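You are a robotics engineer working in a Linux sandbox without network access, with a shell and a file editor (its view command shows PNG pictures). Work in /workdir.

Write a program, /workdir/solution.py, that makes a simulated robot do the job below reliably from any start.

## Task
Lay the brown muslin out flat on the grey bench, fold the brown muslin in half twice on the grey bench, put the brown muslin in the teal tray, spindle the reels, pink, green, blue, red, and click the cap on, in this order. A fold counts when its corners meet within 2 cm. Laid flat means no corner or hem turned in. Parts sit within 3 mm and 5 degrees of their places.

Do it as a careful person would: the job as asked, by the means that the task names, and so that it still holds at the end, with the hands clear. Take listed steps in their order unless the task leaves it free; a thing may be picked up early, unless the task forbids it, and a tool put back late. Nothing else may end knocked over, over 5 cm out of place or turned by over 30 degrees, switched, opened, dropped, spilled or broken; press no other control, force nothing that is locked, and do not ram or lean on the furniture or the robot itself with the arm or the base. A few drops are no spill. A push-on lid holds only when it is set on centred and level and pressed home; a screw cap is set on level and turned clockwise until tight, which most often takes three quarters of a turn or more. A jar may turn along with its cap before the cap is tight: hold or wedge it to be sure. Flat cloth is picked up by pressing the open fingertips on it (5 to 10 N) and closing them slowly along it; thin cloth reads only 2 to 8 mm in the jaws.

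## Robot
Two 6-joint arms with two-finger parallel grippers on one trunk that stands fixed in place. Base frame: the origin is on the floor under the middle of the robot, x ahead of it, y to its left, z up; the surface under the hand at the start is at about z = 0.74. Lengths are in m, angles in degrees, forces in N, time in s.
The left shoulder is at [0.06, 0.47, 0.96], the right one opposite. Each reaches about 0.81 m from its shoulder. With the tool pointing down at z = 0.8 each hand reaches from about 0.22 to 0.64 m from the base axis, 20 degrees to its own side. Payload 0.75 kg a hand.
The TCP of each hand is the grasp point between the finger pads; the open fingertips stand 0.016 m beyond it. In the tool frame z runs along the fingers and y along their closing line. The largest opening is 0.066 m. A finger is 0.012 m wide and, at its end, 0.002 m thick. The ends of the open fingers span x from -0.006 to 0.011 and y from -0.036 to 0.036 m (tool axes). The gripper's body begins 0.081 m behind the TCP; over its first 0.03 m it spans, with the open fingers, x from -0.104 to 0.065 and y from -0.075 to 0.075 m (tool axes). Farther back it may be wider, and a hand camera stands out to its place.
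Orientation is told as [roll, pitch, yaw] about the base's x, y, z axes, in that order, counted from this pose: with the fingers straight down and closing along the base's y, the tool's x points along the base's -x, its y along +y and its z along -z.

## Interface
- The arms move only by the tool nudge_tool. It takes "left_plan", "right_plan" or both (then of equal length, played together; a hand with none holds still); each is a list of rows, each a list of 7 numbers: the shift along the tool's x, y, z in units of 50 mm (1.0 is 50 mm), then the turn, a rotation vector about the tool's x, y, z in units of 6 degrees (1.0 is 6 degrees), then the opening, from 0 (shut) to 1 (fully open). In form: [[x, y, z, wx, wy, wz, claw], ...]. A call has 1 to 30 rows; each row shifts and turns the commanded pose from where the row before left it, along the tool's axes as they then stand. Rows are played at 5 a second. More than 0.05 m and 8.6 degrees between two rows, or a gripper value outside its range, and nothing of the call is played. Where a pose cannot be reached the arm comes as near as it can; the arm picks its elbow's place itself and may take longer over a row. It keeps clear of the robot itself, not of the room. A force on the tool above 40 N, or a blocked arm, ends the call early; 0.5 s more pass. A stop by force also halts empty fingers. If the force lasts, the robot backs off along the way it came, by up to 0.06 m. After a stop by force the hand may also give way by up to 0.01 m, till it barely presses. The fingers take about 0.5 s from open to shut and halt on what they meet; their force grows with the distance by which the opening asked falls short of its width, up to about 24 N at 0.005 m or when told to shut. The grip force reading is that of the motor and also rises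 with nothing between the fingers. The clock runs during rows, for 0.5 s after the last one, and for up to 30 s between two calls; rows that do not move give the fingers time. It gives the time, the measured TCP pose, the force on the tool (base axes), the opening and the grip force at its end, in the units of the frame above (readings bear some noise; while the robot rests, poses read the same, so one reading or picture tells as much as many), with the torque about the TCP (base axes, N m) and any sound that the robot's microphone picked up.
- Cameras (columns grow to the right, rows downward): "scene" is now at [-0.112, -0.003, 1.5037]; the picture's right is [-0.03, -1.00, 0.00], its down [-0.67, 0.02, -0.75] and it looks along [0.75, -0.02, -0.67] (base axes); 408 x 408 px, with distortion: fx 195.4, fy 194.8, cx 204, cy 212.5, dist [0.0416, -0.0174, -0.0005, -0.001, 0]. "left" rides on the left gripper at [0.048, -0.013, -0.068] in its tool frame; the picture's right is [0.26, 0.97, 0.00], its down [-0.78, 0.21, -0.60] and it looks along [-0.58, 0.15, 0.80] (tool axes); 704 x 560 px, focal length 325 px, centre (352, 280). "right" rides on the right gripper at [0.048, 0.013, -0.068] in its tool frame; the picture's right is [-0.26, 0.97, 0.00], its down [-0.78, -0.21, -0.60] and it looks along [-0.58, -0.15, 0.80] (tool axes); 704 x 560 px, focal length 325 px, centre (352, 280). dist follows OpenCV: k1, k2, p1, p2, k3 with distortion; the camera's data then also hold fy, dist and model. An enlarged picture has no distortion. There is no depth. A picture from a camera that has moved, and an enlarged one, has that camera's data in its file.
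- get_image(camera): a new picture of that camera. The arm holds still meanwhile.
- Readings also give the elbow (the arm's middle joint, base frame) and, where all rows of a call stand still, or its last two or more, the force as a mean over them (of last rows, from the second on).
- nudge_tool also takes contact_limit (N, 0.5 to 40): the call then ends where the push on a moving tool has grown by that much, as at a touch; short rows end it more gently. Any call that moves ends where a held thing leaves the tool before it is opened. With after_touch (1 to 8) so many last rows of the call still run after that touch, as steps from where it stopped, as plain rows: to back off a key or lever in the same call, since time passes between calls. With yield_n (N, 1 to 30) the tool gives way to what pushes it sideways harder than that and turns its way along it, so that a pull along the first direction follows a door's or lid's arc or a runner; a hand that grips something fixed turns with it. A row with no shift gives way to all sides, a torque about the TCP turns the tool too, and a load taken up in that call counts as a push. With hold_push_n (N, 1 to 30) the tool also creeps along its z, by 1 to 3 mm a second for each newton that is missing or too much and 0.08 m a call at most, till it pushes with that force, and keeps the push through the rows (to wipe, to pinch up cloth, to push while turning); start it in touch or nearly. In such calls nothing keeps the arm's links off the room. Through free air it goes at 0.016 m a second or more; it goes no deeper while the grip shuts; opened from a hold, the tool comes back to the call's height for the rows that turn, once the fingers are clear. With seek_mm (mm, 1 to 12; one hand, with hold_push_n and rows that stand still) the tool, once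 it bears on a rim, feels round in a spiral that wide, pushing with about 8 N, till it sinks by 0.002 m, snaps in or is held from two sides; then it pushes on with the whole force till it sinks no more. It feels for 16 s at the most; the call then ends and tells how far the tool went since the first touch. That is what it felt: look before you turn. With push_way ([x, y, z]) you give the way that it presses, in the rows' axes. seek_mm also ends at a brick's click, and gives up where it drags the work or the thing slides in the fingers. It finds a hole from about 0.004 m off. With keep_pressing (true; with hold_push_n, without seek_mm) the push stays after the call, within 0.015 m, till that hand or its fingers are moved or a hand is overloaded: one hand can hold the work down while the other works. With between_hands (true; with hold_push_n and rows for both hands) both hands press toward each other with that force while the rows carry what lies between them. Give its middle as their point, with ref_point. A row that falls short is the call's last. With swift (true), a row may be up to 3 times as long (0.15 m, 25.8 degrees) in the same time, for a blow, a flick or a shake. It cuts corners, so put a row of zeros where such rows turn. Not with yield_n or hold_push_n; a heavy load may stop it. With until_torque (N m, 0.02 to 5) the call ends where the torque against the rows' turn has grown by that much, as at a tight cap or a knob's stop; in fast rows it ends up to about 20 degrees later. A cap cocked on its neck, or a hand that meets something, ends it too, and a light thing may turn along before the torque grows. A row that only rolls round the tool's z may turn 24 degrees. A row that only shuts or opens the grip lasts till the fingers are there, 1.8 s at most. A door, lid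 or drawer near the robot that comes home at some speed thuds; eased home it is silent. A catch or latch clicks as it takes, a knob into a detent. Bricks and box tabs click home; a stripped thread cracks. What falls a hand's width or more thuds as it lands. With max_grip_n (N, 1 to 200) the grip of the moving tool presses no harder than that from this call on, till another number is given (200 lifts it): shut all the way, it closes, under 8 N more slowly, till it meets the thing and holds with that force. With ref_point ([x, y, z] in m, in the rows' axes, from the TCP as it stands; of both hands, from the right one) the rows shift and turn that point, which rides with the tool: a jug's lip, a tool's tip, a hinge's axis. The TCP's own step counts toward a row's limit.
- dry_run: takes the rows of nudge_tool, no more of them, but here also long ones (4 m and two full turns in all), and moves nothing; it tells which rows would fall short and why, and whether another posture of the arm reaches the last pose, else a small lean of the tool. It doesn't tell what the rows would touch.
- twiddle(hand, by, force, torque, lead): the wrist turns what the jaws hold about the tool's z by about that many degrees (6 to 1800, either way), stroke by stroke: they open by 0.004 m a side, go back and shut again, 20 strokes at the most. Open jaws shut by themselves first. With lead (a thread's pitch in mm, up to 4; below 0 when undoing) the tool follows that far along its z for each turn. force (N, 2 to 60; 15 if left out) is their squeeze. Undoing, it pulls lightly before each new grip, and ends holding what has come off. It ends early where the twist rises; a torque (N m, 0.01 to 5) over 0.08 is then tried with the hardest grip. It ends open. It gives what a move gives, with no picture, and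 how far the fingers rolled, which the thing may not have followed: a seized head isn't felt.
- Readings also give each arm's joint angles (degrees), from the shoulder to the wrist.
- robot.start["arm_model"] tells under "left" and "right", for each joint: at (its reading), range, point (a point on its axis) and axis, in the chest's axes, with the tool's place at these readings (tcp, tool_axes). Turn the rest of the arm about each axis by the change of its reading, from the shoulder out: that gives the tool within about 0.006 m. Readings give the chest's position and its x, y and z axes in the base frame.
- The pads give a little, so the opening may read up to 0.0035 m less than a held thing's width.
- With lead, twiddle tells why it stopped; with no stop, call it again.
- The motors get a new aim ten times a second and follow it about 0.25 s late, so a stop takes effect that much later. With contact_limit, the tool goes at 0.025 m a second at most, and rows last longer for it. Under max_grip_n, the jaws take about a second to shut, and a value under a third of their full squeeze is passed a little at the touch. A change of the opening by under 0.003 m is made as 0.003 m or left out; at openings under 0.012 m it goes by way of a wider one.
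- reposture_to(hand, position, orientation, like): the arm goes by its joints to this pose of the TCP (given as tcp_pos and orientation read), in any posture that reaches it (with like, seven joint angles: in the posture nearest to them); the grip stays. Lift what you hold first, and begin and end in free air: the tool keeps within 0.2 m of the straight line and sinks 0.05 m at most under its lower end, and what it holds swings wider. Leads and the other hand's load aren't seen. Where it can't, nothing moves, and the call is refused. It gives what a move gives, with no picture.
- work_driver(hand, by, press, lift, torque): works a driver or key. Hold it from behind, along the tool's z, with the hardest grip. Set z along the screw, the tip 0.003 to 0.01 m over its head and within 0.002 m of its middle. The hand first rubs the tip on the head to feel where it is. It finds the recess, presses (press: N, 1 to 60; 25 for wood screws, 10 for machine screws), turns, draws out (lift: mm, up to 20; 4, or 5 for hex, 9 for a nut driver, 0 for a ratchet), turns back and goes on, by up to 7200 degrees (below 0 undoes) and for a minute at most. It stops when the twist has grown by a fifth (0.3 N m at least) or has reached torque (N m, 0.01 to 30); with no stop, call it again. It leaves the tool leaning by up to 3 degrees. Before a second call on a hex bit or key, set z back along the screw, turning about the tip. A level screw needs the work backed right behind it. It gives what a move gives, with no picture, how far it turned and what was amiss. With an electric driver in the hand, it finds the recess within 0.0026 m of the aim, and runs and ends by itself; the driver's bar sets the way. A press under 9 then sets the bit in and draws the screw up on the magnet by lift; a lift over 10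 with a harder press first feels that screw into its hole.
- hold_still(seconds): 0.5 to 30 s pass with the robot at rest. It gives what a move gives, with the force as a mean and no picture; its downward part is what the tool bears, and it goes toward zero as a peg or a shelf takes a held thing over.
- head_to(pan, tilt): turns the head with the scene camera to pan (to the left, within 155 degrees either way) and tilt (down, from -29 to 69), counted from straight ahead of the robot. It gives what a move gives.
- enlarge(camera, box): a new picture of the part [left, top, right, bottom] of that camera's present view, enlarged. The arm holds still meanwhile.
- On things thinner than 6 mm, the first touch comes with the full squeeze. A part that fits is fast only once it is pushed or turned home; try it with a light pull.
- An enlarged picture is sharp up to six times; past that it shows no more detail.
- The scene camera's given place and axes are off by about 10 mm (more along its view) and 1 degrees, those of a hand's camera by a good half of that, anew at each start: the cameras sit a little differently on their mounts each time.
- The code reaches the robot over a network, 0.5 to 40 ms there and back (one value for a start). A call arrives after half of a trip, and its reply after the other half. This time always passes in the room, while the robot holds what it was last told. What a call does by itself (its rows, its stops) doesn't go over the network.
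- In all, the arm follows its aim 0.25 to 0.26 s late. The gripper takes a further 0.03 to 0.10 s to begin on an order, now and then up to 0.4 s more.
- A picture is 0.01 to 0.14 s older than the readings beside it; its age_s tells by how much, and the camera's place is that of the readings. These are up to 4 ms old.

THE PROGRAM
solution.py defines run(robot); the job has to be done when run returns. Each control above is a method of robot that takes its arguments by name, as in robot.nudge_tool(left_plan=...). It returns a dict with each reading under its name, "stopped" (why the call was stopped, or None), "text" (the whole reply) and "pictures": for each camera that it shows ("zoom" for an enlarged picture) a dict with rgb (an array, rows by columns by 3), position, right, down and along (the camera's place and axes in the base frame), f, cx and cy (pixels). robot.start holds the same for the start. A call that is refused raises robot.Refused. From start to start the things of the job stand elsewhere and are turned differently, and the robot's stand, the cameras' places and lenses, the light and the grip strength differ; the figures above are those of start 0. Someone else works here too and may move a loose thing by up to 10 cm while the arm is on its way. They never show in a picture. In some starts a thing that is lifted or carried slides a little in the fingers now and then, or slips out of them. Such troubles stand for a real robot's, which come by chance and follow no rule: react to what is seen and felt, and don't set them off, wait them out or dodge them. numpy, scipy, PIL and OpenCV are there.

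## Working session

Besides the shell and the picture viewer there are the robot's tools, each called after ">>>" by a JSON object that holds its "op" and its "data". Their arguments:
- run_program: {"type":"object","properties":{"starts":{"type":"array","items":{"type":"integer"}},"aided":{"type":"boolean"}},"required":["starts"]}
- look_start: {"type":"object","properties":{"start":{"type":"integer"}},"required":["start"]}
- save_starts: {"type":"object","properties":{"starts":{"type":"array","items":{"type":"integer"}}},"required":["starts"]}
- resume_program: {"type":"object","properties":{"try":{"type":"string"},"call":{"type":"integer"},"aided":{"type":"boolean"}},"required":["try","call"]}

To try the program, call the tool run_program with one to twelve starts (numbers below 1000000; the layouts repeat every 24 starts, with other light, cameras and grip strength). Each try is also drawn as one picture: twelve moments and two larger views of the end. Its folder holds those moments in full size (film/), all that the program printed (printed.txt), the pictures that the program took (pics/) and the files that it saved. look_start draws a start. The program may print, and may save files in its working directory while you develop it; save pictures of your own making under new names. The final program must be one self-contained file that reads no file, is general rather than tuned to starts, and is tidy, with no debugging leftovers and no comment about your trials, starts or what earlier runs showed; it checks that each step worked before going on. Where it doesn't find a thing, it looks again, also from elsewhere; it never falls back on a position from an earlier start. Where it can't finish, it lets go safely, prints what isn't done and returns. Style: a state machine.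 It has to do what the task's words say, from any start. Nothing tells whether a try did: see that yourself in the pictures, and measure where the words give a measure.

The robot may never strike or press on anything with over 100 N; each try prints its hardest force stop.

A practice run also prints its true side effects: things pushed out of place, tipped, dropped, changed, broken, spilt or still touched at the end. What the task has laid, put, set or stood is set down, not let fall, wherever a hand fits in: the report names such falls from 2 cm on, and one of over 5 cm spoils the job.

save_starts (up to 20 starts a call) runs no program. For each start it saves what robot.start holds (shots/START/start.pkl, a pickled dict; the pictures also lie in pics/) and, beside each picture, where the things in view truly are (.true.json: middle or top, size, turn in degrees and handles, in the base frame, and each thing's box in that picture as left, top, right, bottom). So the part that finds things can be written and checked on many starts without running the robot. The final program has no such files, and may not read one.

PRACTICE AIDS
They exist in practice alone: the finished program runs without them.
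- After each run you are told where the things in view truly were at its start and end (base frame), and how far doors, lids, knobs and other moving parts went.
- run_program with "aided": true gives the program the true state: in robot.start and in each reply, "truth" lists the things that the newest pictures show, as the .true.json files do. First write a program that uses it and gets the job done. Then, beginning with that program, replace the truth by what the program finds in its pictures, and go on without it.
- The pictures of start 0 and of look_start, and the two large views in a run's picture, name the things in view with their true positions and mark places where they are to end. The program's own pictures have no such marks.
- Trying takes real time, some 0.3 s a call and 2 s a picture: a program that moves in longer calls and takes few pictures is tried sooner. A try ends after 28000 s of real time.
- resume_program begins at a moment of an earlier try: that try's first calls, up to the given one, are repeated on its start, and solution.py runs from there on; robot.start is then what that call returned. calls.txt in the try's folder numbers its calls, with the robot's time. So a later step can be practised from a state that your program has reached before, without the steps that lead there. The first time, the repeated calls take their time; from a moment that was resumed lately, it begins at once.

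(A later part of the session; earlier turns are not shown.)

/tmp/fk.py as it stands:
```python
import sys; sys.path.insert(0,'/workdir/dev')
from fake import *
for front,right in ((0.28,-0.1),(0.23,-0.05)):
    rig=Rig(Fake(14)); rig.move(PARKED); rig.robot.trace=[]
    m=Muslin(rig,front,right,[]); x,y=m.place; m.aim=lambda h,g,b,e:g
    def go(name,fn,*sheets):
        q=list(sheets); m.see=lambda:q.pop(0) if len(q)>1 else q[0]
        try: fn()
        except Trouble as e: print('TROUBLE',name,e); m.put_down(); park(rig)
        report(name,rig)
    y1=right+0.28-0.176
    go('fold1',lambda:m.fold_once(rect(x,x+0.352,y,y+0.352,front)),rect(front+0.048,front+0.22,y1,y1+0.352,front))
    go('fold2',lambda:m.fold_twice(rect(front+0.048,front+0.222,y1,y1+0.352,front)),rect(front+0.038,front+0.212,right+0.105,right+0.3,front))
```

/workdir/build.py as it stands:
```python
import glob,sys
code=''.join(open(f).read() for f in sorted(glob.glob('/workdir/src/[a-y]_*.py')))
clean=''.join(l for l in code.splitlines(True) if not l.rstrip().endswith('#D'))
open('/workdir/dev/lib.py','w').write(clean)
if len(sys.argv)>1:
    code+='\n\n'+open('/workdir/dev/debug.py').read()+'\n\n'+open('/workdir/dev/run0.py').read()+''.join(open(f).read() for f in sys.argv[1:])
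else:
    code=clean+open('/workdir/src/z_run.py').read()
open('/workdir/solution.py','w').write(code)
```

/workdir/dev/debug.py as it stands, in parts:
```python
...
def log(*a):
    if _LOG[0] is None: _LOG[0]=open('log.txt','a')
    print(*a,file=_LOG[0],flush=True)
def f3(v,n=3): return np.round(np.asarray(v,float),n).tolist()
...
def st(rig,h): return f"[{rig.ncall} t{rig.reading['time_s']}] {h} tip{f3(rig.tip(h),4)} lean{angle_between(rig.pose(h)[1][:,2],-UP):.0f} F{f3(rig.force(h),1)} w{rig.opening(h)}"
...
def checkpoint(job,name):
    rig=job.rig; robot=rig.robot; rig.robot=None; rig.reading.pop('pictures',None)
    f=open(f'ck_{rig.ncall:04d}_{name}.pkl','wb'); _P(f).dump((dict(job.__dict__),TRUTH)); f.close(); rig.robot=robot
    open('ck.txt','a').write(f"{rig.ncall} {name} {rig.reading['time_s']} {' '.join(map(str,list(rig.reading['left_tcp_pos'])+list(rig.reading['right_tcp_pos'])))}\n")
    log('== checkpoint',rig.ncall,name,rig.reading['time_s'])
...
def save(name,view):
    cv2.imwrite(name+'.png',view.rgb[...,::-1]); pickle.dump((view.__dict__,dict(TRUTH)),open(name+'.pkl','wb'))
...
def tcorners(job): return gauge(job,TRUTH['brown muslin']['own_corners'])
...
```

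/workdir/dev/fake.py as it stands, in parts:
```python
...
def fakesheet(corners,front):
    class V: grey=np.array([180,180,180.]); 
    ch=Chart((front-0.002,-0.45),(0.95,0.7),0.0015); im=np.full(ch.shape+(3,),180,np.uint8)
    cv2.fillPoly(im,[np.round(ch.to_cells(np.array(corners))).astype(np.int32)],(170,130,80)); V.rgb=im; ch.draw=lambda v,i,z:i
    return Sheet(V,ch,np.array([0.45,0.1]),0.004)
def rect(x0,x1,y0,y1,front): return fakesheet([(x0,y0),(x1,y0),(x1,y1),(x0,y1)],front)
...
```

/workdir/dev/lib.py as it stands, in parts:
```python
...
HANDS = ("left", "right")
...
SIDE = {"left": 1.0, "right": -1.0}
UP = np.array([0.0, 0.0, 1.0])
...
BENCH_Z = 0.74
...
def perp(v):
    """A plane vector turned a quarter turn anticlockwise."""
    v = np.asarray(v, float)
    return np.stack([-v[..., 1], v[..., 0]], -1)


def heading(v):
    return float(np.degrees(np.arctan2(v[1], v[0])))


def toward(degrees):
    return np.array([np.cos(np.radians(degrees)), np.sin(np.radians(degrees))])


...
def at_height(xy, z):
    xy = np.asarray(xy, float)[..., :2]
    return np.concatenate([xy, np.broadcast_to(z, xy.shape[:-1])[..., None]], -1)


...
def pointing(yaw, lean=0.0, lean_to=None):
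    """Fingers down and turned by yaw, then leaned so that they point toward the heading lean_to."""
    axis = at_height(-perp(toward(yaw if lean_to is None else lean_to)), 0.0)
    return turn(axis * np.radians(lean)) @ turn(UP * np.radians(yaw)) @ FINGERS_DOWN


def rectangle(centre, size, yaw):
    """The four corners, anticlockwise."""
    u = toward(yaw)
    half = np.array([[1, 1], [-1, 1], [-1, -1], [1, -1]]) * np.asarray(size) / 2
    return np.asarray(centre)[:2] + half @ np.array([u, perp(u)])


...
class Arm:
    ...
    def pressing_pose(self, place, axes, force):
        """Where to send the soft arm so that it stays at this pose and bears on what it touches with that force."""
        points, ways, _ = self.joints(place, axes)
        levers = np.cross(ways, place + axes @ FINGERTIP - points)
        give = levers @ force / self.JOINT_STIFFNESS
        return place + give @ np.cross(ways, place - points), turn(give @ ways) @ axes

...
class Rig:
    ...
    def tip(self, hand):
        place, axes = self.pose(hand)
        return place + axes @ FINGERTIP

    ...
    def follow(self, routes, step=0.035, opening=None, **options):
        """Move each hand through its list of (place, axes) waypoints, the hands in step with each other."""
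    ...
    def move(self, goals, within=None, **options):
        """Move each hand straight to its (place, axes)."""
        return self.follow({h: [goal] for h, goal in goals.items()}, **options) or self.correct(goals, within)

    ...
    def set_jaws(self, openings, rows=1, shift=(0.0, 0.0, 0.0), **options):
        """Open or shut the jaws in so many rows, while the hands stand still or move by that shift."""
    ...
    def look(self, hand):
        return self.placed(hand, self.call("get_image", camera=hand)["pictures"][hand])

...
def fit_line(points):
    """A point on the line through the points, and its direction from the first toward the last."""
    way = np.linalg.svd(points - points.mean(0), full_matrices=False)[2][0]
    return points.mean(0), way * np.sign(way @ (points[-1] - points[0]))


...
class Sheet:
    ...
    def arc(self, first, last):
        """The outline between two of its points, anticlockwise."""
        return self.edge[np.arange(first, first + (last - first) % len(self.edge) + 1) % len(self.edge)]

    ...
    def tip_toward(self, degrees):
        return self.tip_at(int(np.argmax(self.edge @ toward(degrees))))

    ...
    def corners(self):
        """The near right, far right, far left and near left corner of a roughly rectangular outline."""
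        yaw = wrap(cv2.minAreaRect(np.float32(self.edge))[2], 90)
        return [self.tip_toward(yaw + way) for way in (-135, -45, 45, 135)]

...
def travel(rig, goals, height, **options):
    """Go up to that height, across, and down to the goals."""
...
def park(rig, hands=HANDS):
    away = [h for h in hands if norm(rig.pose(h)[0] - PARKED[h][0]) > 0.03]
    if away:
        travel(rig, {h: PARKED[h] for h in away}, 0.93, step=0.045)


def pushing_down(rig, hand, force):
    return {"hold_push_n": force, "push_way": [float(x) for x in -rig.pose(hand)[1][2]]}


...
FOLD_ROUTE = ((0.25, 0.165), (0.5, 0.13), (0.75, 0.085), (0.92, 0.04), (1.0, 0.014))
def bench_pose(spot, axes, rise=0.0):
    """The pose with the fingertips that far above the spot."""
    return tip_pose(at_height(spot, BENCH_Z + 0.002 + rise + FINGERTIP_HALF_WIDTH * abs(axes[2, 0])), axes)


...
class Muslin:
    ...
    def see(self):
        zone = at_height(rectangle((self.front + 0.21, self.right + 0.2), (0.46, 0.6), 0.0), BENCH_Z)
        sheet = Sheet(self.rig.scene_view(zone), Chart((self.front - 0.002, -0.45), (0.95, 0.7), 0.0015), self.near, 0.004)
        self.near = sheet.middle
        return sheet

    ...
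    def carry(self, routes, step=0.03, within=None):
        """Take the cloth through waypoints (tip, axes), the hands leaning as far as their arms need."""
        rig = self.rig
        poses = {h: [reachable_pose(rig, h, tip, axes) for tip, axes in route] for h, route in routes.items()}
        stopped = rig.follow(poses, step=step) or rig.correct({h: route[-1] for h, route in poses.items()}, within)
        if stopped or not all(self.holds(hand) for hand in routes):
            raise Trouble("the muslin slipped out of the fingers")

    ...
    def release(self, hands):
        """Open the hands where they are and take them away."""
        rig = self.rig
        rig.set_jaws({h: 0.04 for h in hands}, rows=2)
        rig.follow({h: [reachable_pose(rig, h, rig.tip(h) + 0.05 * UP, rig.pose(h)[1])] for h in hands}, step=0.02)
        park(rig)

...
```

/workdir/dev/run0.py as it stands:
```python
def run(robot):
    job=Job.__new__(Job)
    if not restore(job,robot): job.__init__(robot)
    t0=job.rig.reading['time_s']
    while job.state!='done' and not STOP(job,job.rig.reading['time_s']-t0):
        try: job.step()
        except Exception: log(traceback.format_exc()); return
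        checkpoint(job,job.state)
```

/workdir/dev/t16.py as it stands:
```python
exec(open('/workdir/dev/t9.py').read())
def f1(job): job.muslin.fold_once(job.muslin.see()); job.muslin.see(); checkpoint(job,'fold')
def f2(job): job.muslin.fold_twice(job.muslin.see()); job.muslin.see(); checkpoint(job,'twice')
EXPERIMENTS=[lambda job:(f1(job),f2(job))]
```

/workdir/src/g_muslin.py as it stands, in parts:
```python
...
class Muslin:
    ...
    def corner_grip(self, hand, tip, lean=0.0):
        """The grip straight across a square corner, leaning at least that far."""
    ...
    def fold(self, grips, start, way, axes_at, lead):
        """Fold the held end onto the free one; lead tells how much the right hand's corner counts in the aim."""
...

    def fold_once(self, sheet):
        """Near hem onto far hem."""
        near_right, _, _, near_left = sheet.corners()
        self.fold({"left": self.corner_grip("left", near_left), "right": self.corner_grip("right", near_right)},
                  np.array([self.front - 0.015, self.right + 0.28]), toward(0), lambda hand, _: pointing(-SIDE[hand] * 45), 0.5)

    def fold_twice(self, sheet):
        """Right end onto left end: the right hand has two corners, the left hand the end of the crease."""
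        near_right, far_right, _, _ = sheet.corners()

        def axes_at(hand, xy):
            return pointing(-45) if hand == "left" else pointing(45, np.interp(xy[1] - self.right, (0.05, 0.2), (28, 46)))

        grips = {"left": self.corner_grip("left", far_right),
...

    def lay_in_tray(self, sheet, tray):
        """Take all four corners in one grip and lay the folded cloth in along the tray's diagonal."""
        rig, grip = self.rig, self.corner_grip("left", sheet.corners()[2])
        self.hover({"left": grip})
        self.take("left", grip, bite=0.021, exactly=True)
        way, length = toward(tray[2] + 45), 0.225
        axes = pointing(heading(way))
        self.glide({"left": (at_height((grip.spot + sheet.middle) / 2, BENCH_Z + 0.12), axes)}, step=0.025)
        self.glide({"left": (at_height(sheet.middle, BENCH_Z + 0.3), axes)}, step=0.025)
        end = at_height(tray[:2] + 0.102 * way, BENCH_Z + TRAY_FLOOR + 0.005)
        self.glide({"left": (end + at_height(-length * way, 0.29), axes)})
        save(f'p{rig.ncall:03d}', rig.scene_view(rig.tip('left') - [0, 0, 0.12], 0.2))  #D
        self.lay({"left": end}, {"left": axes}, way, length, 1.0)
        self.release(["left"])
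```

```bash
cd /workdir; python - <<'E'
s=open('src/g_muslin.py').read()
a=s.index("    def fold_once"); b=s.index("    def lay_in_tray")
s=s[:a]+'''    def fold_once(self, sheet):
        """Near hem onto far hem."""
        near_right, _, _, near_left = sheet.corners()
        self.fold({"left": self.corner_grip("left", near_left), "right": self.corner_grip("right", near_right)},
                  np.array([max(self.front - 0.015, 0.265), 0.17]), toward(0), lambda hand, _: pointing(-SIDE[hand] * 45), 0.5)

    def fold_twice(self, sheet):
        """Right end onto left end: the right hand has two corners, the left hand the end of the crease."""
        near_right, far_right, _, _ = sheet.corners()
        grips = {"left": self.corner_grip("left", far_right), "right": self.corner_grip("right", near_right, 30)}
        self.fold(grips, np.array([0.45, -0.02]), toward(110), lambda hand, _: pointing(-25) if hand == "left" else pointing(65, 31), 1.0)

'''+s[b:]
open('src/g_muslin.py','w').write(s)
E
python build.py dev/t16.py
python - <<'E'
s=open('/tmp/fk.py').read()
s=s.replace("y1=right+0.28-0.176","y1=0.17-0.176; f0=front; front=0.28").replace("rect(x,x+0.352,y,y+0.352,front)","rect(x,x+0.352,y,y+0.352,f0)")
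s=s.replace("rect(front+0.038,front+0.212,right+0.105,right+0.3,front)","fakesheet(rectangle(np.array([0.45,-0.02])+0.16*toward(110),(0.19,0.174),110),front)")
open('/tmp/fk.py','w').write(s)
E
OMP_NUM_THREADS=1 python /tmp/fk.py; rm -f dev/exp/*
```

```text
fold1 t 37 rows 117 spare {'left': (4.1, [0.27, 0.33, 1.13]), 'right': (1.1, [0.4, 0.01, 1.04])} maxlean [0, 27] gap 0.132 90
fold2 t 36 rows 131 spare {'left': (1.0, [0.51, 0.02, 1.09]), 'right': (2.5, [0.29, 0.19, 0.93])} maxlean [45, 37] gap 0.004 70
fold1 t 37 rows 118 spare {'left': (4.0, [0.27, 0.32, 1.08]), 'right': (1.1, [0.4, 0.01, 1.04])} maxlean [0, 27] gap 0.132 90
fold2 t 36 rows 131 spare {'left': (1.0, [0.51, 0.02, 1.09]), 'right': (2.5, [0.29, 0.19, 0.93])} maxlean [45, 37] gap 0.004 70
```

>>> {"op": "resume_program", "data": {"try": "014_start14", "call": 136, "aided": true}}

```text
start 14: the program ran to its end; ended at 279 s after 51 calls; force stops 0; side effects: ck tray was pushed out of place; ck muslin is still touched; picture: runs/050_start14/film.png
truly, at the start (base frame, m): brown muslin middle [0.536, 0.073, 0.763], its own corners [[0.502, 0.062, 0.741], [0.557, -0.037, 0.756], [0.5, 0.121, 0.789], [0.489, 0.205, 0.746]], 18% lying open; grey bench top [0.68, 0.035, 0.74], turned -90.0 degrees; tray top [0.434, 0.324, 0.745], turned -90.0 degrees; pink lace reel middle [0.422, -0.282, 0.76], turned -176.0 degrees; green lace reel middle [0.311, -0.159, 0.756], turned -144.0 degrees; blue lace reel middle [0.392, -0.385, 0.756], turned -86.0 degrees; red lace reel middle [0.314, -0.298, 0.758], turned -81.0 degrees; wooden end cap middle [0.47, -0.183, 0.757], turned -60.0 degrees; small project board middle [0.47, -0.27, 0.744], turned -90.0 degrees; reel spindle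 middle [0.56, -0.245, 0.805], turned -90.0 degrees; teal tray middle [0.434, 0.324, 0.755], turned -90.0 degrees
truly, at the end (base frame, m): brown muslin middle [0.474, 0.162, 0.807], its own corners [[0.505, -0.001, 0.907], [0.377, 0.011, 0.741], [0.335, 0.332, 0.742], [0.51, 0.338, 0.928]], 58% lying open; grey bench top [0.68, 0.035, 0.74], turned -90.0 degrees; tray top [0.418, 0.573, 0.745], turned -89.0 degrees; pink lace reel middle [0.422, -0.282, 0.76], turned -176.0 degrees; green lace reel middle [0.311, -0.159, 0.756], turned -144.0 degrees; blue lace reel middle [0.392, -0.385, 0.756], turned -86.0 degrees; red lace reel middle [0.314, -0.298, 0.758], turned -81.0 degrees; wooden end cap middle [0.47, -0.183, 0.757], turned -60.0 degrees; yellow t-shirt middle [0.643, 0.549, 0.772], its own corners (two of the hem, then the upper outer ends) [[0.564, 0.545, 0.741], [0.636, 0.553, 0.741], [0.692, 0.451, 0.741], [0.588, 0.626, 0.741]], the middle of its top edge [0.727, 0.527, 0.745], 20% lying open; reel spindle middle [0.56, -0.245, 0.805], turned -90.0 degrees; teal tray middle [0.418, 0.573, 0.755], turned -89.0 degrees; small project board middle [0.47, -0.27, 0.744], turned -90.0 degrees
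```

```bash
cd /workdir; d=$(ls -d runs/*/ | tail -1); cut -c1-260 $d/log.txt; ./m 4 330 $d/s*.png
```

```text
restore /workdir/runs/015_start14/ck_0136_end.pkl 0.0002
experiment 0
s137 share 0.98 (0.297,-0.091 a84 c1.9 b4.4) (0.646,-0.088 a95 c0.7 b1.0) (0.633,0.266 a91 c0.6 b1.9) (0.294,0.252 a86 c2.5 b3.9)
     true [[0.302, -0.092, 0.741], [0.651, -0.092, 0.741], [0.637, 0.265, 0.741], [0.292, 0.254, 0.752]] open 0.96 top 0.752
  pressed True [0.306, 0.239] yaw -45 [143 t230.0] left tip[0.3022, 0.2419, 0.7432] lean1 F[0.9, -2.4, 1.5] w0.0539
  shut [145 t235.9] left tip[0.2992, 0.2446, 0.7529] lean2 F[-0.3, -0.2, -1.9] w0.0014
  pressed True [0.305, -0.076] yaw 46 [154 t242.3] right tip[0.3072, -0.073, 0.7449] lean1 F[0.3, 0.5, 1.9] w0.0535
  shut [156 t247.0] right tip[0.3024, -0.0732, 0.7488] lean0 F[0.1, 3.5, -2.0] w0.0018
s161 share 1.4 (0.360,0.011 a142 c4.1 b1.3) (0.651,0.045 a350 c6.3 b12.4) (0.753,0.563 a96 c5.4 b0.3) (0.426,0.453 a159 c1.0 b0.5)
     true [[0.25, -0.002, 1.099], [0.332, 0.002, 0.803], [0.298, 0.342, 0.794], [0.256, 0.34, 1.12]] open 0.12 top 1.128
  draping [163 t253.6] left tip[0.2777, 0.3262, 1.0746] lean0 F[0.0, -3.6, 1.3] w0.0014 [163 t253.6] right tip[0.2767, 0.0137, 1.0764] lean9 F[0.3, 3.7, 0.6] w0.0018
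  draping [167 t258.6] left tip[0.5222, 0.3282, 0.9179] lean0 F[-0.2, -2.5, -2.5] w0.0014 [167 t258.6] right tip[0.518, 0.0142, 0.9195] lean27 F[-0.5, 1.9, -0.2] w0.0018
s168 share 1.24 (0.374,-0.011 a145 c2.7 b0.9) (0.721,-0.001 a81 c6.4 b10.5) (0.898,0.569 a3 c3.5 b152.3) (0.328,0.330 a87 c0.7 b3.2)
     true [[0.505, 0.0, 0.908], [0.38, 0.012, 0.741], [0.329, 0.329, 0.742], [0.514, 0.34, 0.926]] open 0.59 top 0.934
  lower [0.328, 0.33, 87.094, 0.001, 0.003] [0.345, 0.017, 140.446, 0.004, 0.002] 0.001 -0.017
s173 share 1.48 (0.349,-0.013 a119 c2.5 b3.1) (0.690,0.036 a84 c5.7 b1.0) (0.752,0.562 a99 c5.7 b0.3) (0.310,0.357 a148 c1.1 b0.6)
     true [[0.249, -0.002, 1.105], [0.312, 0.006, 0.821], [0.282, 0.337, 0.791], [0.256, 0.34, 1.119]] open 0.11 top 1.126
  draping [175 t265.6] left tip[0.2767, 0.326, 1.0741] lean0 F[0.5, -2.7, 1.8] w0.0013 [175 t265.6] right tip[0.2774, 0.013, 1.0772] lean9 F[0.6, 3.6, 1.1] w0.0018
  draping [179 t270.5] left tip[0.5203, 0.3268, 0.9186] lean1 F[-0.4, -3.3, -2.4] w0.0013 [179 t270.5] right tip[0.5209, 0.012, 0.9166] lean26 F[2.2, 4.4, -2.3] w0.0018
s180 share 1.24 (0.383,-0.022 a133 c2.4 b1.2) (0.717,-0.002 a88 c6.0 b7.5) (0.933,0.648 a2 c2.8 b227.7) (0.327,0.323 a89 c0.6 b2.9)
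     true [[0.507, -0.002, 0.905], [0.384, 0.005, 0.741], [0.327, 0.323, 0.742], [0.512, 0.338, 0.927]] open 0.59 top 0.934
  lower [0.327, 0.323, 89.64, 0.001, 0.003] [0.383, -0.022, 133.387, 0.002, 0.001] 0.037 -0.056
s183 share 1.41 (0.355,-0.003 a113 c4.8 b8.6) (0.684,0.036 a102 c2.3 b2.6) (0.753,0.563 a96 c5.4 b0.6) (0.429,0.454 a157 c0.6 b0.6)
     true [[0.25, -0.003, 1.103], [0.329, 0.009, 0.824], [0.299, 0.341, 0.794], [0.256, 0.34, 1.12]] open 0.12 top 1.128
  draping [185 t276.0] left tip[0.2759, 0.3275, 1.0725] lean1 F[-0.5, -2.9, 0.2] w0.0013 [185 t276.0] right tip[0.2765, 0.0126, 1.0756] lean9 F[-1.6, -0.9, -1.8] w0.0018
  draping [186 t278.8] left tip[0.5183, 0.328, 0.92] lean1 F[-3.7, -1.6, -1.2] w0.0013 [186 t278.8] right tip[0.5202, 0.0143, 0.9181] lean26 F[-4.9, -3.6, 0.7] w0.0018
s187 share 1.24 (0.376,-0.015 a136 c3.1 b1.0) (0.723,0.001 a83 c5.3 b10.2) (0.428,0.148 a359 c2.7 b88.3) (0.336,0.333 a89 c1.1 b2.0)
     true [[0.506, 0.0, 0.907], [0.378, 0.012, 0.741], [0.336, 0.333, 0.742], [0.511, 0.339, 0.928]] open 0.58 top 0.936
  lower [0.336, 0.333, 89.245, 0.001, 0.002] [0.375, -0.015, 133.712, 0.004, 0.002] 0.037 -0.039
Traceback (most recent call last):
  File "<string>", line 9, in run
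  File "solution.py", line 1616, in <lambda>
    EXPERIMENTS=[lambda job:(f1(job),f2(job))]
                             ~~^^^^^
  File "solution.py", line 1614, in f1
    def f1(job): job.muslin.fold_once(job.muslin.see()); job.muslin.see(); checkpoint(job,'fold')
                 ~~~~~~~~~~~~~~~~~~~~^^^^^^^^^^^^^^^^^^
  File "solution.py", line 1429, in fold_once
    self.fold({"left": self.corner_grip("left", near_left), "right": self.corner_grip("right", near_right)},
    ~~~~~~~~~^^^^^^^^^^^^^^^^^^^^^^^^^^^^^^^^^^^^^^^^^^^^^^^^^^^^^^^^^^^^^^^^^^^^^^^^^^^^^^^^^^^^^^^^^^^^^^^
  File "solution.py", line 1413, in fold
    corners, span = self.drape(grips, start, way, axes_at)
                    ~~~~~~~~~~^^^^^^^^^^^^^^^^^^^^^^^^^^^^
  File "solution.py", line 1408, in drape
    raise Trouble("the free half of the muslin does not lie down flat")
<run_path>.Trouble: the free half of the muslin does not lie down flat

== checkpoint 187 spread 278.8
```

View /workdir/view/a.png

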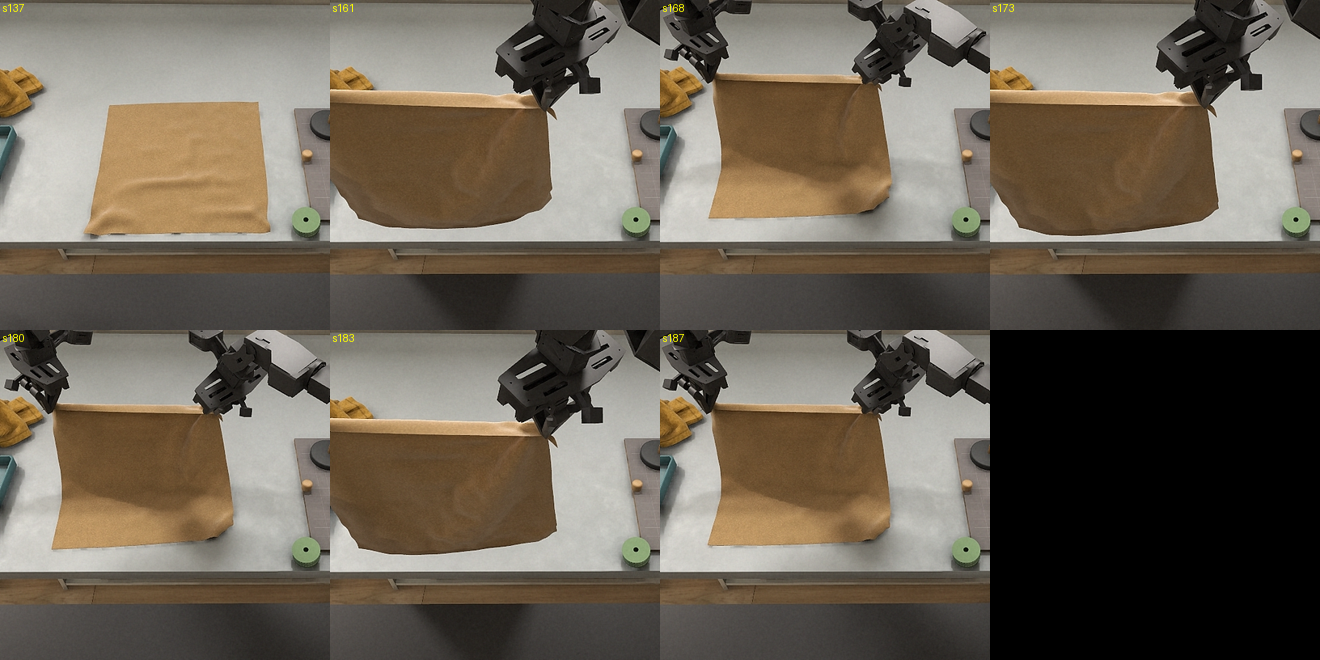

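```bash
cd /workdir; for r in 025 026; do grep -E "true|over|lower|check" runs/${r}_start14/log.txt | cut -c1-200; ls runs/${r}_start14/*.png | xargs -n1 basename | tr '\n' ' '; done; ./m 4 340 runs/025_start14/o*.png runs/025_start14/s*.png
```

```text
     true [[0.302, -0.092, 0.741], [0.651, -0.092, 0.741], [0.637, 0.265, 0.741], [0.292, 0.254, 0.752]] open 0.96 top 0.752
== checkpoint 161 spread 263.0
     true [[0.626, -0.05, 0.749], [0.363, -0.082, 0.741], [0.349, 0.276, 0.741], [0.661, 0.272, 0.771]] open 0.88 top 0.771
     true [[0.662, -0.061, 0.743], [0.328, -0.023, 0.745], [0.334, 0.299, 0.76], [0.682, 0.29, 0.754]] open 0.91 top 0.767
== checkpoint 183 spread 300.4
     true [[0.663, -0.06, 0.743], [0.324, -0.025, 0.741], [0.333, 0.298, 0.741], [0.682, 0.29, 0.754]] open 0.93 top 0.763
== checkpoint 212 spread 343.8
     true [[0.343, -0.033, 0.741], [0.683, -0.042, 0.765], [0.715, 0.291, 0.751], [0.367, 0.32, 0.741]] open 0.96 top 0.765
     true [[0.326, -0.029, 0.752], [0.65, -0.034, 0.766], [0.671, 0.313, 0.748], [0.339, 0.292, 0.758]] open 0.9 top 0.773
== checkpoint 236 spread 392.7
     true [[0.325, -0.028, 0.743], [0.653, -0.035, 0.764], [0.671, 0.313, 0.748], [0.33, 0.302, 0.741]] open 0.91 top 0.764
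== checkpoint 270 spread 442.8
     true [[0.306, -0.024, 0.741], [0.644, -0.009, 0.764], [0.637, 0.34, 0.747], [0.294, 0.305, 0.741]] open 0.94 top 0.764
== checkpoint 293 spread 481.6
     true [[0.644, -0.052, 0.746], [0.373, -0.046, 0.741], [0.354, 0.295, 0.746], [0.654, 0.289, 0.768]] open 0.89 top 0.768
     true [[0.663, -0.063, 0.762], [0.343, -0.016, 0.747], [0.337, 0.299, 0.755], [0.684, 0.288, 0.753]] open 0.94 top 0.767
== checkpoint 317 spread 524.9
film.png h139.png h146.png h164.png h170.png h186.png h196.png h215.png h223.png h239.png h250.png h259.png h273.png h279.png h296.png h302.png s137.png s162.png s180.png s184.png s213.png s233.png s237.png s271.png s294.png s314.png      true [[0.302, -0.092, 0.741], [0.651, -0.092, 0.741], [0.637, 0.265, 0.741], [0.292, 0.254, 0.752]] open 0.96 top 0.752
     true [[0.266, -0.033, 0.944], [0.497, -0.028, 0.742], [0.481, 0.325, 0.741], [0.258, 0.301, 0.947]] open 0.6 top 0.955
  lower corners [0.478, 0.319] [0.495, -0.034] lifted [0.266, 0.288, 0.938] [0.27, -0.029, 0.936]
  over [0.418, 0.295, 0.768] [0.436, -0.013, 0.776]
     true [[0.432, -0.017, 0.785], [0.497, -0.029, 0.741], [0.479, 0.325, 0.741], [0.41, 0.307, 0.777]] open 0.51 top 0.787
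== checkpoint 160 fold_twice 255.8
     true [[0.483, -0.02, 0.754], [0.497, -0.029, 0.741], [0.479, 0.325, 0.741], [0.477, 0.313, 0.753]] open 0.51 top 0.757
     true [[0.461, -0.021, 0.936], [0.482, -0.057, 0.937], [0.482, 0.16, 0.741], [0.479, 0.148, 0.753]] open 0.31 top 0.949
  lower corners [0.486, 0.162] [0.31, 0.157] lifted [0.479, -0.056, 0.938] [0.334, -0.062, 0.938]
  over [0.47, 0.09, 0.764] [0.337, 0.096, 0.775]
     true [[0.464, 0.081, 0.744], [0.473, 0.088, 0.762], [0.481, 0.161, 0.741], [0.479, 0.149, 0.752]] open 0.25 top 0.79
== checkpoint 185 stow 289.5
     true [[0.469, 0.08, 0.744], [0.49, 0.115, 0.758], [0.481, 0.161, 0.741], [0.48, 0.15, 0.75]] open 0.26 top 0.787
== checkpoint 204 move_tray_back 318.6
== checkpoint 217 done 336.0
== checkpoint 217 done 336.0
film.png h139.png h146.png h163.png h171.png h188.png o154left.png o155right.png o179left.png o180right.png p197.png s137.png s153.png s157.png s161.png s178.png s182.png s186.png tray1.png tray2.png 
```

View /workdir/view/a.png

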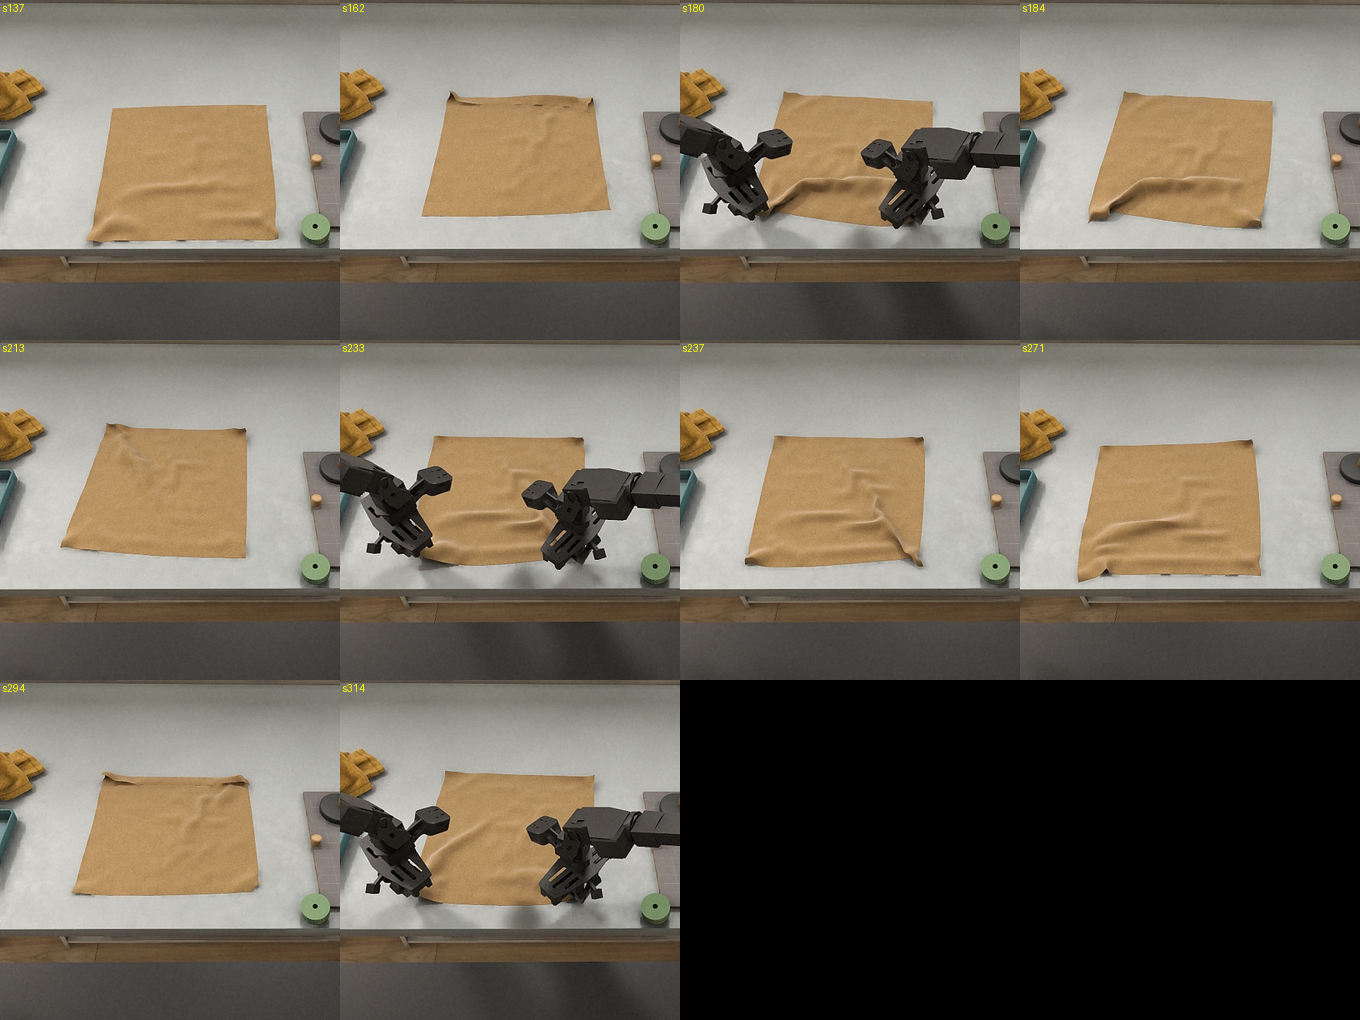

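```bash
cd /workdir; cd runs/026_start14; ../../m 4 340 $PWD/s157.png $PWD/o154left.png $PWD/o155right.png $PWD/s161.png $PWD/s182.png $PWD/o179left.png $PWD/o180right.png $PWD/s186.png; ls -la /workdir/view/a.png; cat /workdir/m
```

```text
-rw-r--r-- 1 agent agent 1294267 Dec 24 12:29 /workdir/view/a.png
#!/bin/bash
# usage: ./m cols height files...  -> view/a.png
python /workdir/dev/mont.py /workdir/view/a.png "$@"
```

View /workdir/view/a.png

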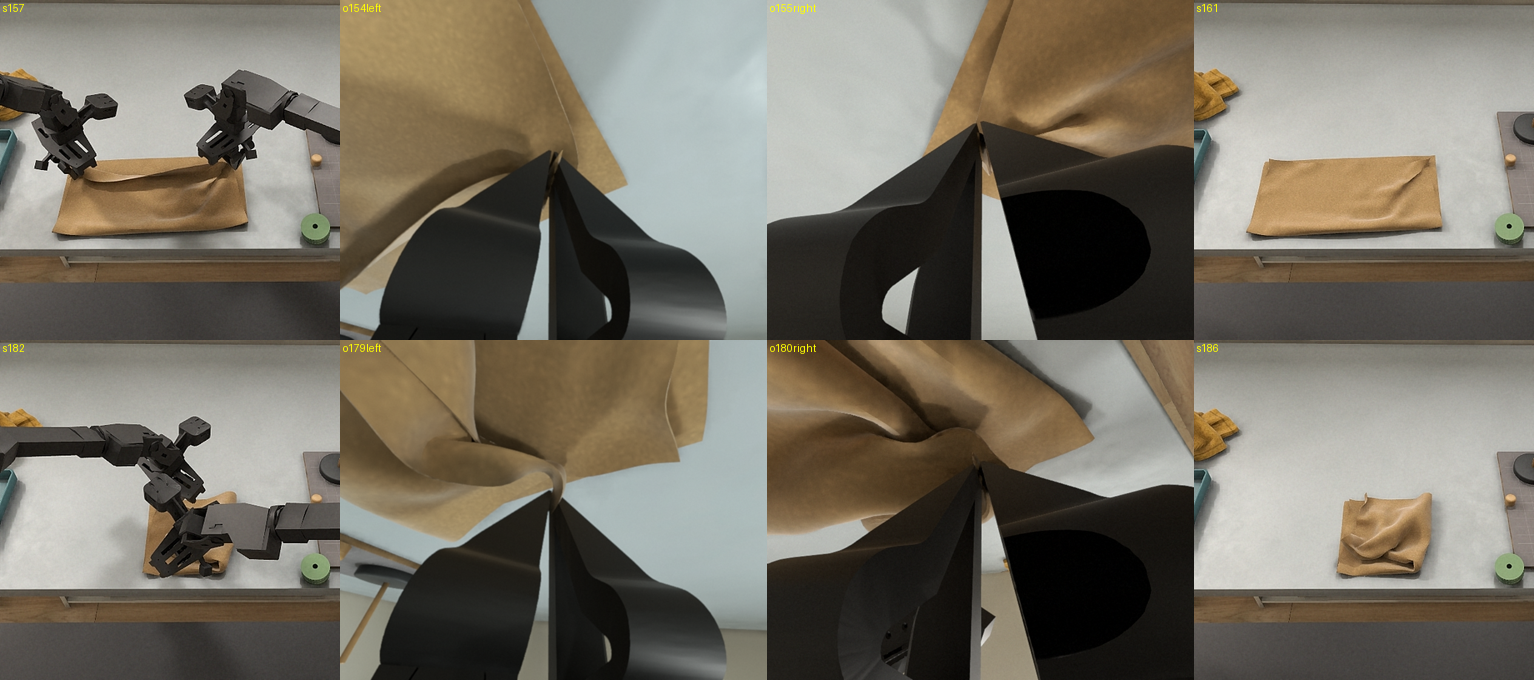

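```bash
cd /workdir; sed -i 's/^EXPERIMENTS=.*/EXPERIMENTS=[f2]/' dev/t16.py; python build.py dev/t16.py; rm -f dev/exp/*; cat > show <<'E'
#!/bin/bash
# usage: ./show [n back] [pattern] -> log of the run and a montage of its pictures
cd /workdir; d=$(ls -d runs/*/ | tail -${1:-1} | head -1); echo $d; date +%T; grep -v '^s[0-9]' $d/log.txt | cut -c1-${W:-210}; ./m ${C:-4} ${H:-330} $(ls -tr $d/${2:-s[0-9]*}.png)
E
chmod +x show
```

```text
(no output)
```

>>> {"op": "resume_program", "data": {"try": "048_start14", "call": 178, "aided": true}}

```text
start 14: the program ran to its end; ended at 331 s after 51 calls; force stops 0; side effects: ck tray was pushed out of place; ck muslin is still touched; picture: runs/051_start14/film.png
truly, at the start (base frame, m): brown muslin middle [0.536, 0.073, 0.763], its own corners [[0.502, 0.062, 0.741], [0.557, -0.037, 0.756], [0.5, 0.121, 0.789], [0.489, 0.205, 0.746]], 18% lying open; grey bench top [0.68, 0.035, 0.74], turned -90.0 degrees; tray top [0.434, 0.324, 0.745], turned -90.0 degrees; pink lace reel middle [0.422, -0.282, 0.76], turned -176.0 degrees; green lace reel middle [0.311, -0.159, 0.756], turned -144.0 degrees; blue lace reel middle [0.392, -0.385, 0.756], turned -86.0 degrees; red lace reel middle [0.314, -0.298, 0.758], turned -81.0 degrees; wooden end cap middle [0.47, -0.183, 0.757], turned -60.0 degrees; small project board middle [0.47, -0.27, 0.744], turned -90.0 degrees; reel spindle middle [0.56, -0.245, 0.805], turned -90.0 degrees; teal tray middle [0.434, 0.324, 0.755], turned -90.0 degrees
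truly, at the end (base frame, m): brown muslin middle [0.404, 0.197, 0.811], its own corners [[0.293, 0.189, 0.916], [0.291, 0.185, 0.916], [0.391, 0.043, 0.741], [0.393, 0.055, 0.741]], 28% lying open; grey bench top [0.68, 0.035, 0.74], turned -90.0 degrees; tray top [0.418, 0.573, 0.745], turned -89.0 degrees; green lace reel middle [0.311, -0.159, 0.756], turned -144.0 degrees; wooden end cap middle [0.47, -0.183, 0.757], turned -60.0 degrees; teal tray middle [0.418, 0.573, 0.755], turned -89.0 degrees; yellow t-shirt middle [0.643, 0.549, 0.772], its own corners (two of the hem, then the upper outer ends) [[0.564, 0.545, 0.741], [0.636, 0.553, 0.741], [0.692, 0.451, 0.741], [0.588, 0.626, 0.741]], the middle of its top edge [0.727, 0.527, 0.745], 20% lying open
```

```bash
cd /workdir; ./show
```

```text
runs/051_start14/
12:34:02
restore /workdir/runs/048_start14/ck_0178_fold.pkl 0.0004
experiment 0
     true [[0.355, -0.047, 0.75], [0.342, -0.054, 0.741], [0.349, 0.3, 0.743], [0.355, 0.29, 0.76]] open 0.51 top 0.765
  pressed True [0.508, -0.047] yaw -45 [185 t278.0] left tip[0.509, -0.0468, 0.7442] lean30 F[-2.0, 1.8, 7.6] w0.064
  shut [187 t285.8] left tip[0.5073, -0.0435, 0.7443] lean29 F[3.1, -4.7, -3.1] w0.0018
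  pressed True [0.359, -0.045] yaw 44 [193 t290.0] right tip[0.3605, -0.0459, 0.7462] lean30 F[-0.6, -1.2, 2.9] w0.0636
  shut [195 t295.3] right tip[0.3608, -0.046, 0.7492] lean29 F[0.6, 1.9, -2.4] w0.0016
     true [[0.38, -0.051, 1.106], [0.377, -0.055, 1.107], [0.411, -0.012, 0.766], [0.415, -0.002, 0.773]] open 0.06 top 1.123
  draping [203 t302.8] left tip[0.5172, 0.0134, 1.0763] lean36 F[-0.6, -3.1, 2.0] w0.0018 [203 t302.8] right tip[0.3795, -0.0357, 1.0751] lean31 F[2.8, 1.6, 1.2] w0.0015
  draping [208 t308.9] left tip[0.4308, 0.2454, 0.9184] lean0 F[0.3, -3.0, 0.2] w0.0018 [208 t308.9] right tip[0.293, 0.1938, 0.9198] lean37 F[2.1, -0.5, -1.2] w0.0015
     true [[0.292, 0.189, 0.915], [0.289, 0.185, 0.915], [0.394, 0.04, 0.741], [0.386, 0.071, 0.741]] open 0.29 top 0.939
  lower [0.476, 0.088, 134.182, 0.001, 0.002] [0.398, 0.032, 64.734, 0.004, 0.011] -0.05 0.025
     true [[0.379, -0.051, 1.105], [0.376, -0.055, 1.106], [0.407, -0.018, 0.766], [0.412, -0.008, 0.771]] open 0.06 top 1.121
  draping [216 t316.1] left tip[0.5154, 0.0129, 1.0771] lean37 F[-0.2, -2.6, 1.5] w0.0018 [216 t316.1] right tip[0.3787, -0.0372, 1.0763] lean31 F[4.1, 3.8, 1.6] w0.0015
  draping [218 t320.2] left tip[0.4327, 0.2477, 0.92] lean0 F[1.5, -3.4, -0.7] w0.0018 [218 t320.2] right tip[0.2952, 0.1965, 0.922] lean38 F[2.4, -1.2, -0.1] w0.0015
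     true [[0.293, 0.192, 0.917], [0.291, 0.188, 0.917], [0.39, 0.047, 0.741], [0.391, 0.06, 0.741]] open 0.28 top 0.94
  lower [0.475, 0.088, 135.104, 0.002, 0.001] [0.392, 0.045, 82.062, 0.004, 0.004] -0.053 0.012
     true [[0.378, -0.05, 1.105], [0.376, -0.054, 1.105], [0.412, -0.022, 0.768], [0.416, -0.007, 0.772]] open 0.06 top 1.123
  draping [226 t327.5] left tip[0.5157, 0.0147, 1.0741] lean36 F[-1.7, -3.2, 2.2] w0.0018 [226 t327.5] right tip[0.3789, -0.0371, 1.0767] lean32 F[5.4, 2.9, 1.7] w0.0015
  draping [228 t331.4] left tip[0.4327, 0.2481, 0.9192] lean0 F[0.7, -4.2, -0.2] w0.0018 [228 t331.4] right tip[0.296, 0.1938, 0.9207] lean37 F[1.2, -4.8, -0.1] w0.0015
     true [[0.295, 0.19, 0.916], [0.292, 0.186, 0.916], [0.392, 0.044, 0.741], [0.394, 0.056, 0.741]] open 0.28 top 0.939
  lower [0.477, 0.086, 133.312, 0.002, 0.001] [0.394, 0.042, 82.934, 0.003, 0.005] -0.053 0.013
Traceback (most recent call last):
  File "<string>", line 9, in run
  File "solution.py", line 1615, in f2
    def f2(job): job.muslin.fold_twice(job.muslin.see()); job.muslin.see(); checkpoint(job,'twice')
                 ~~~~~~~~~~~~~~~~~~~~~^^^^^^^^^^^^^^^^^^
  File "solution.py", line 1436, in fold_twice
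    self.fold(grips, np.array([0.45, -0.02]), toward(110), lambda hand, _: pointing(-25) if hand == "left" else pointing(65, 31), 1.0)
    ~~~~~~~~~^^^^^^^^^^^^^^^^^^^^^^^^^^^^^^^^^^^^^^^^^^^^^^^^^^^^^^^^^^^^^^^^^^^^^^^^^^^^^^^^^^^^^^^^^^^^^^^^^^^^^^^^^^^^^^^^^^^^^^^^^
  File "solution.py", line 1413, in fold
    corners, span = self.drape(grips, start, way, axes_at)
                    ~~~~~~~~~~^^^^^^^^^^^^^^^^^^^^^^^^^^^^
  File "solution.py", line 1408, in drape
    raise Trouble("the free half of the muslin does not lie down flat")
<run_path>.Trouble: the free half of the muslin does not lie down flat

== checkpoint 229 spread 331.4
```

View /workdir/view/a.png

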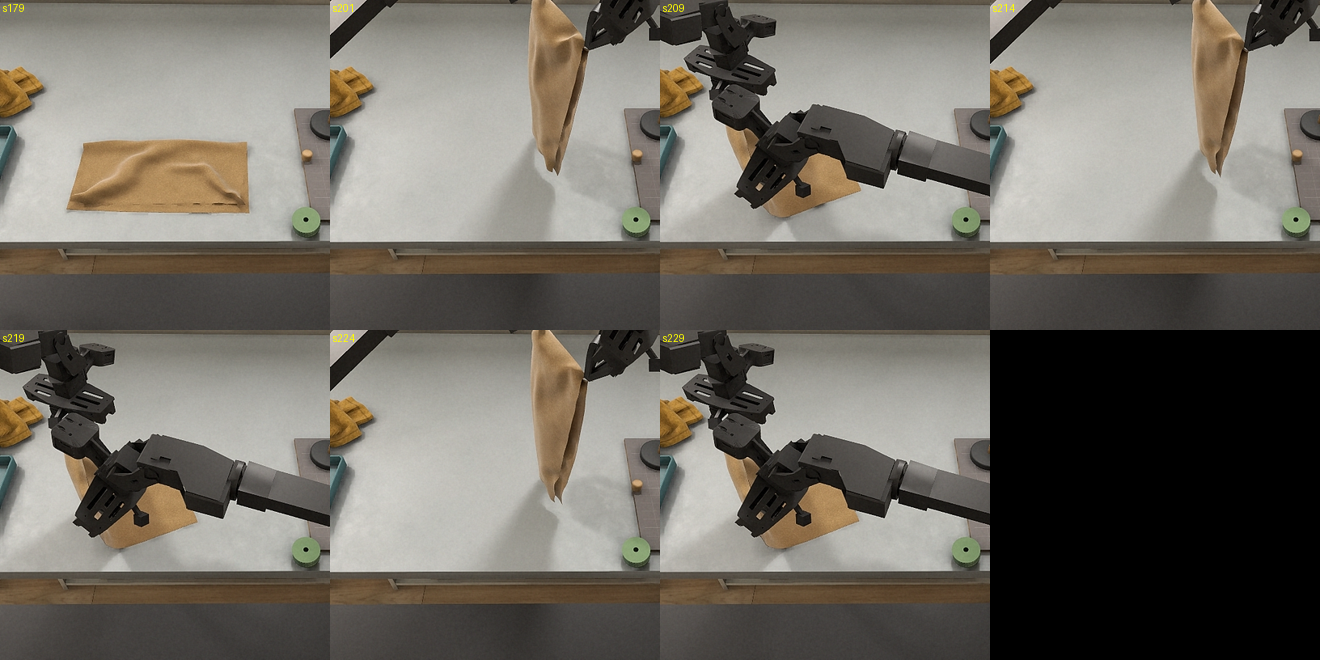

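```bash
cd /workdir; cat > dev/t17.py <<'E'
exec(open('/workdir/dev/t16.py').read())
def press(job,h,spot,axes,force=6):
    rig=job.rig; down=bench_pose(spot,axes,0.004)
    rig.move({h:bench_pose(spot,axes,0.035)},within=0.003,opening={h:0.0})
    rig.follow({h:[down,rig.arms[h].pressing_pose(*down,-0.7*force*UP)]},step=0.01,pressing=True)
    rig.set_jaws({h:0.0},rows=4,**pushing_down(rig,h,force)); log('press',st(rig,h))
    rig.follow({h:[down,bench_pose(spot,axes,0.05)]},step=0.015)
def back(job):
    m,rig=job.muslin,job.rig; sh=m.see(); t=sh.tip_toward(-115); log(t)
    hem=sh.arc(t.index-60,t.index-8)[::-1]; way=fit_line(hem)[1]; across=-perp(way); log('way',heading(way)); span=0.148
    goals={'right':t.corner+0.006*way+0.010*across}; goals['left']=goals['right']+span*across; here={h:rig.tip(h)[:2] for h in HANDS}
    ax={'left':pointing(heading(way)-135),'right':pointing(heading(way)-45,31)}
    for part,step in ((FOLD_ROUTE[:3],0.02),(((0.92,0.045),(1,0.02)),0.015)):
        m.carry({h:[(at_height(here[h]+t*(goals[h]-here[h]),BENCH_Z+up),ax[h]) for t,up in part] for h in HANDS},step,0.003); m.see()
    log(f3(goals['right']),st(rig,'right'),st(rig,'left')); m.release(HANDS); m.see(); checkpoint(job,'twice')
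    T=tcorners(rig); c=T[np.argmax(T[:,2])][:2]
    travel(rig,{'left':bench_pose(c+0.012*(way+across),pointing(0),0.05)},0.86); save('s900',rig.look('left'))
    press(job,'left',c+0.008*(way+across),pointing(0)); save('s901',rig.look('left')); park(rig); m.see()
EXPERIMENTS=[back]
E
python build.py dev/t17.py; rm -f dev/exp/*
```

```text
(no output)
```

>>> {"op": "resume_program", "data": {"try": "051_start14", "call": 229, "aided": true}}

```text
start 14: the program ran to its end; ended at 361 s after 24 calls; force stops 0; side effects: ck tray was pushed out of place; picture: runs/052_start14/film.png
truly, at the start (base frame, m): brown muslin middle [0.536, 0.073, 0.763], its own corners [[0.502, 0.062, 0.741], [0.557, -0.037, 0.756], [0.5, 0.121, 0.789], [0.489, 0.205, 0.746]], 18% lying open; grey bench top [0.68, 0.035, 0.74], turned -90.0 degrees; tray top [0.434, 0.324, 0.745], turned -90.0 degrees; pink lace reel middle [0.422, -0.282, 0.76], turned -176.0 degrees; green lace reel middle [0.311, -0.159, 0.756], turned -144.0 degrees; blue lace reel middle [0.392, -0.385, 0.756], turned -86.0 degrees; red lace reel middle [0.314, -0.298, 0.758], turned -81.0 degrees; wooden end cap middle [0.47, -0.183, 0.757], turned -60.0 degrees; small project board middle [0.47, -0.27, 0.744], turned -90.0 degrees; reel spindle middle [0.56, -0.245, 0.805], turned -90.0 degrees; teal tray middle [0.434, 0.324, 0.755], turned -90.0 degrees
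truly, at the end (base frame, m): brown muslin middle [0.446, 0.154, 0.744], its own corners [[0.407, 0.042, 0.744], [0.398, 0.035, 0.751], [0.385, 0.052, 0.741], [0.389, 0.063, 0.741]], 27% lying open; grey bench top [0.68, 0.035, 0.74], turned -90.0 degrees; tray top [0.418, 0.573, 0.745], turned -89.0 degrees; pink lace reel middle [0.422, -0.282, 0.76], turned -176.0 degrees; green lace reel middle [0.311, -0.159, 0.756], turned -144.0 degrees; blue lace reel middle [0.392, -0.385, 0.756], turned -86.0 degrees; red lace reel middle [0.314, -0.298, 0.758], turned -81.0 degrees; wooden end cap middle [0.47, -0.183, 0.757], turned -60.0 degrees; teal tray middle [0.418, 0.573, 0.755], turned -89.0 degrees; small project board middle [0.47, -0.27, 0.744], turned -90.0 degrees; reel spindle middle [0.56, -0.245, 0.805], turned -90.0 degrees; yellow t-shirt middle [0.643, 0.549, 0.772], its own corners (two of the hem, then the upper outer ends) [[0.564, 0.545, 0.741], [0.636, 0.553, 0.741], [0.692, 0.451, 0.741], [0.588, 0.626, 0.741]], the middle of its top edge [0.727, 0.527, 0.745], 20% lying open
```

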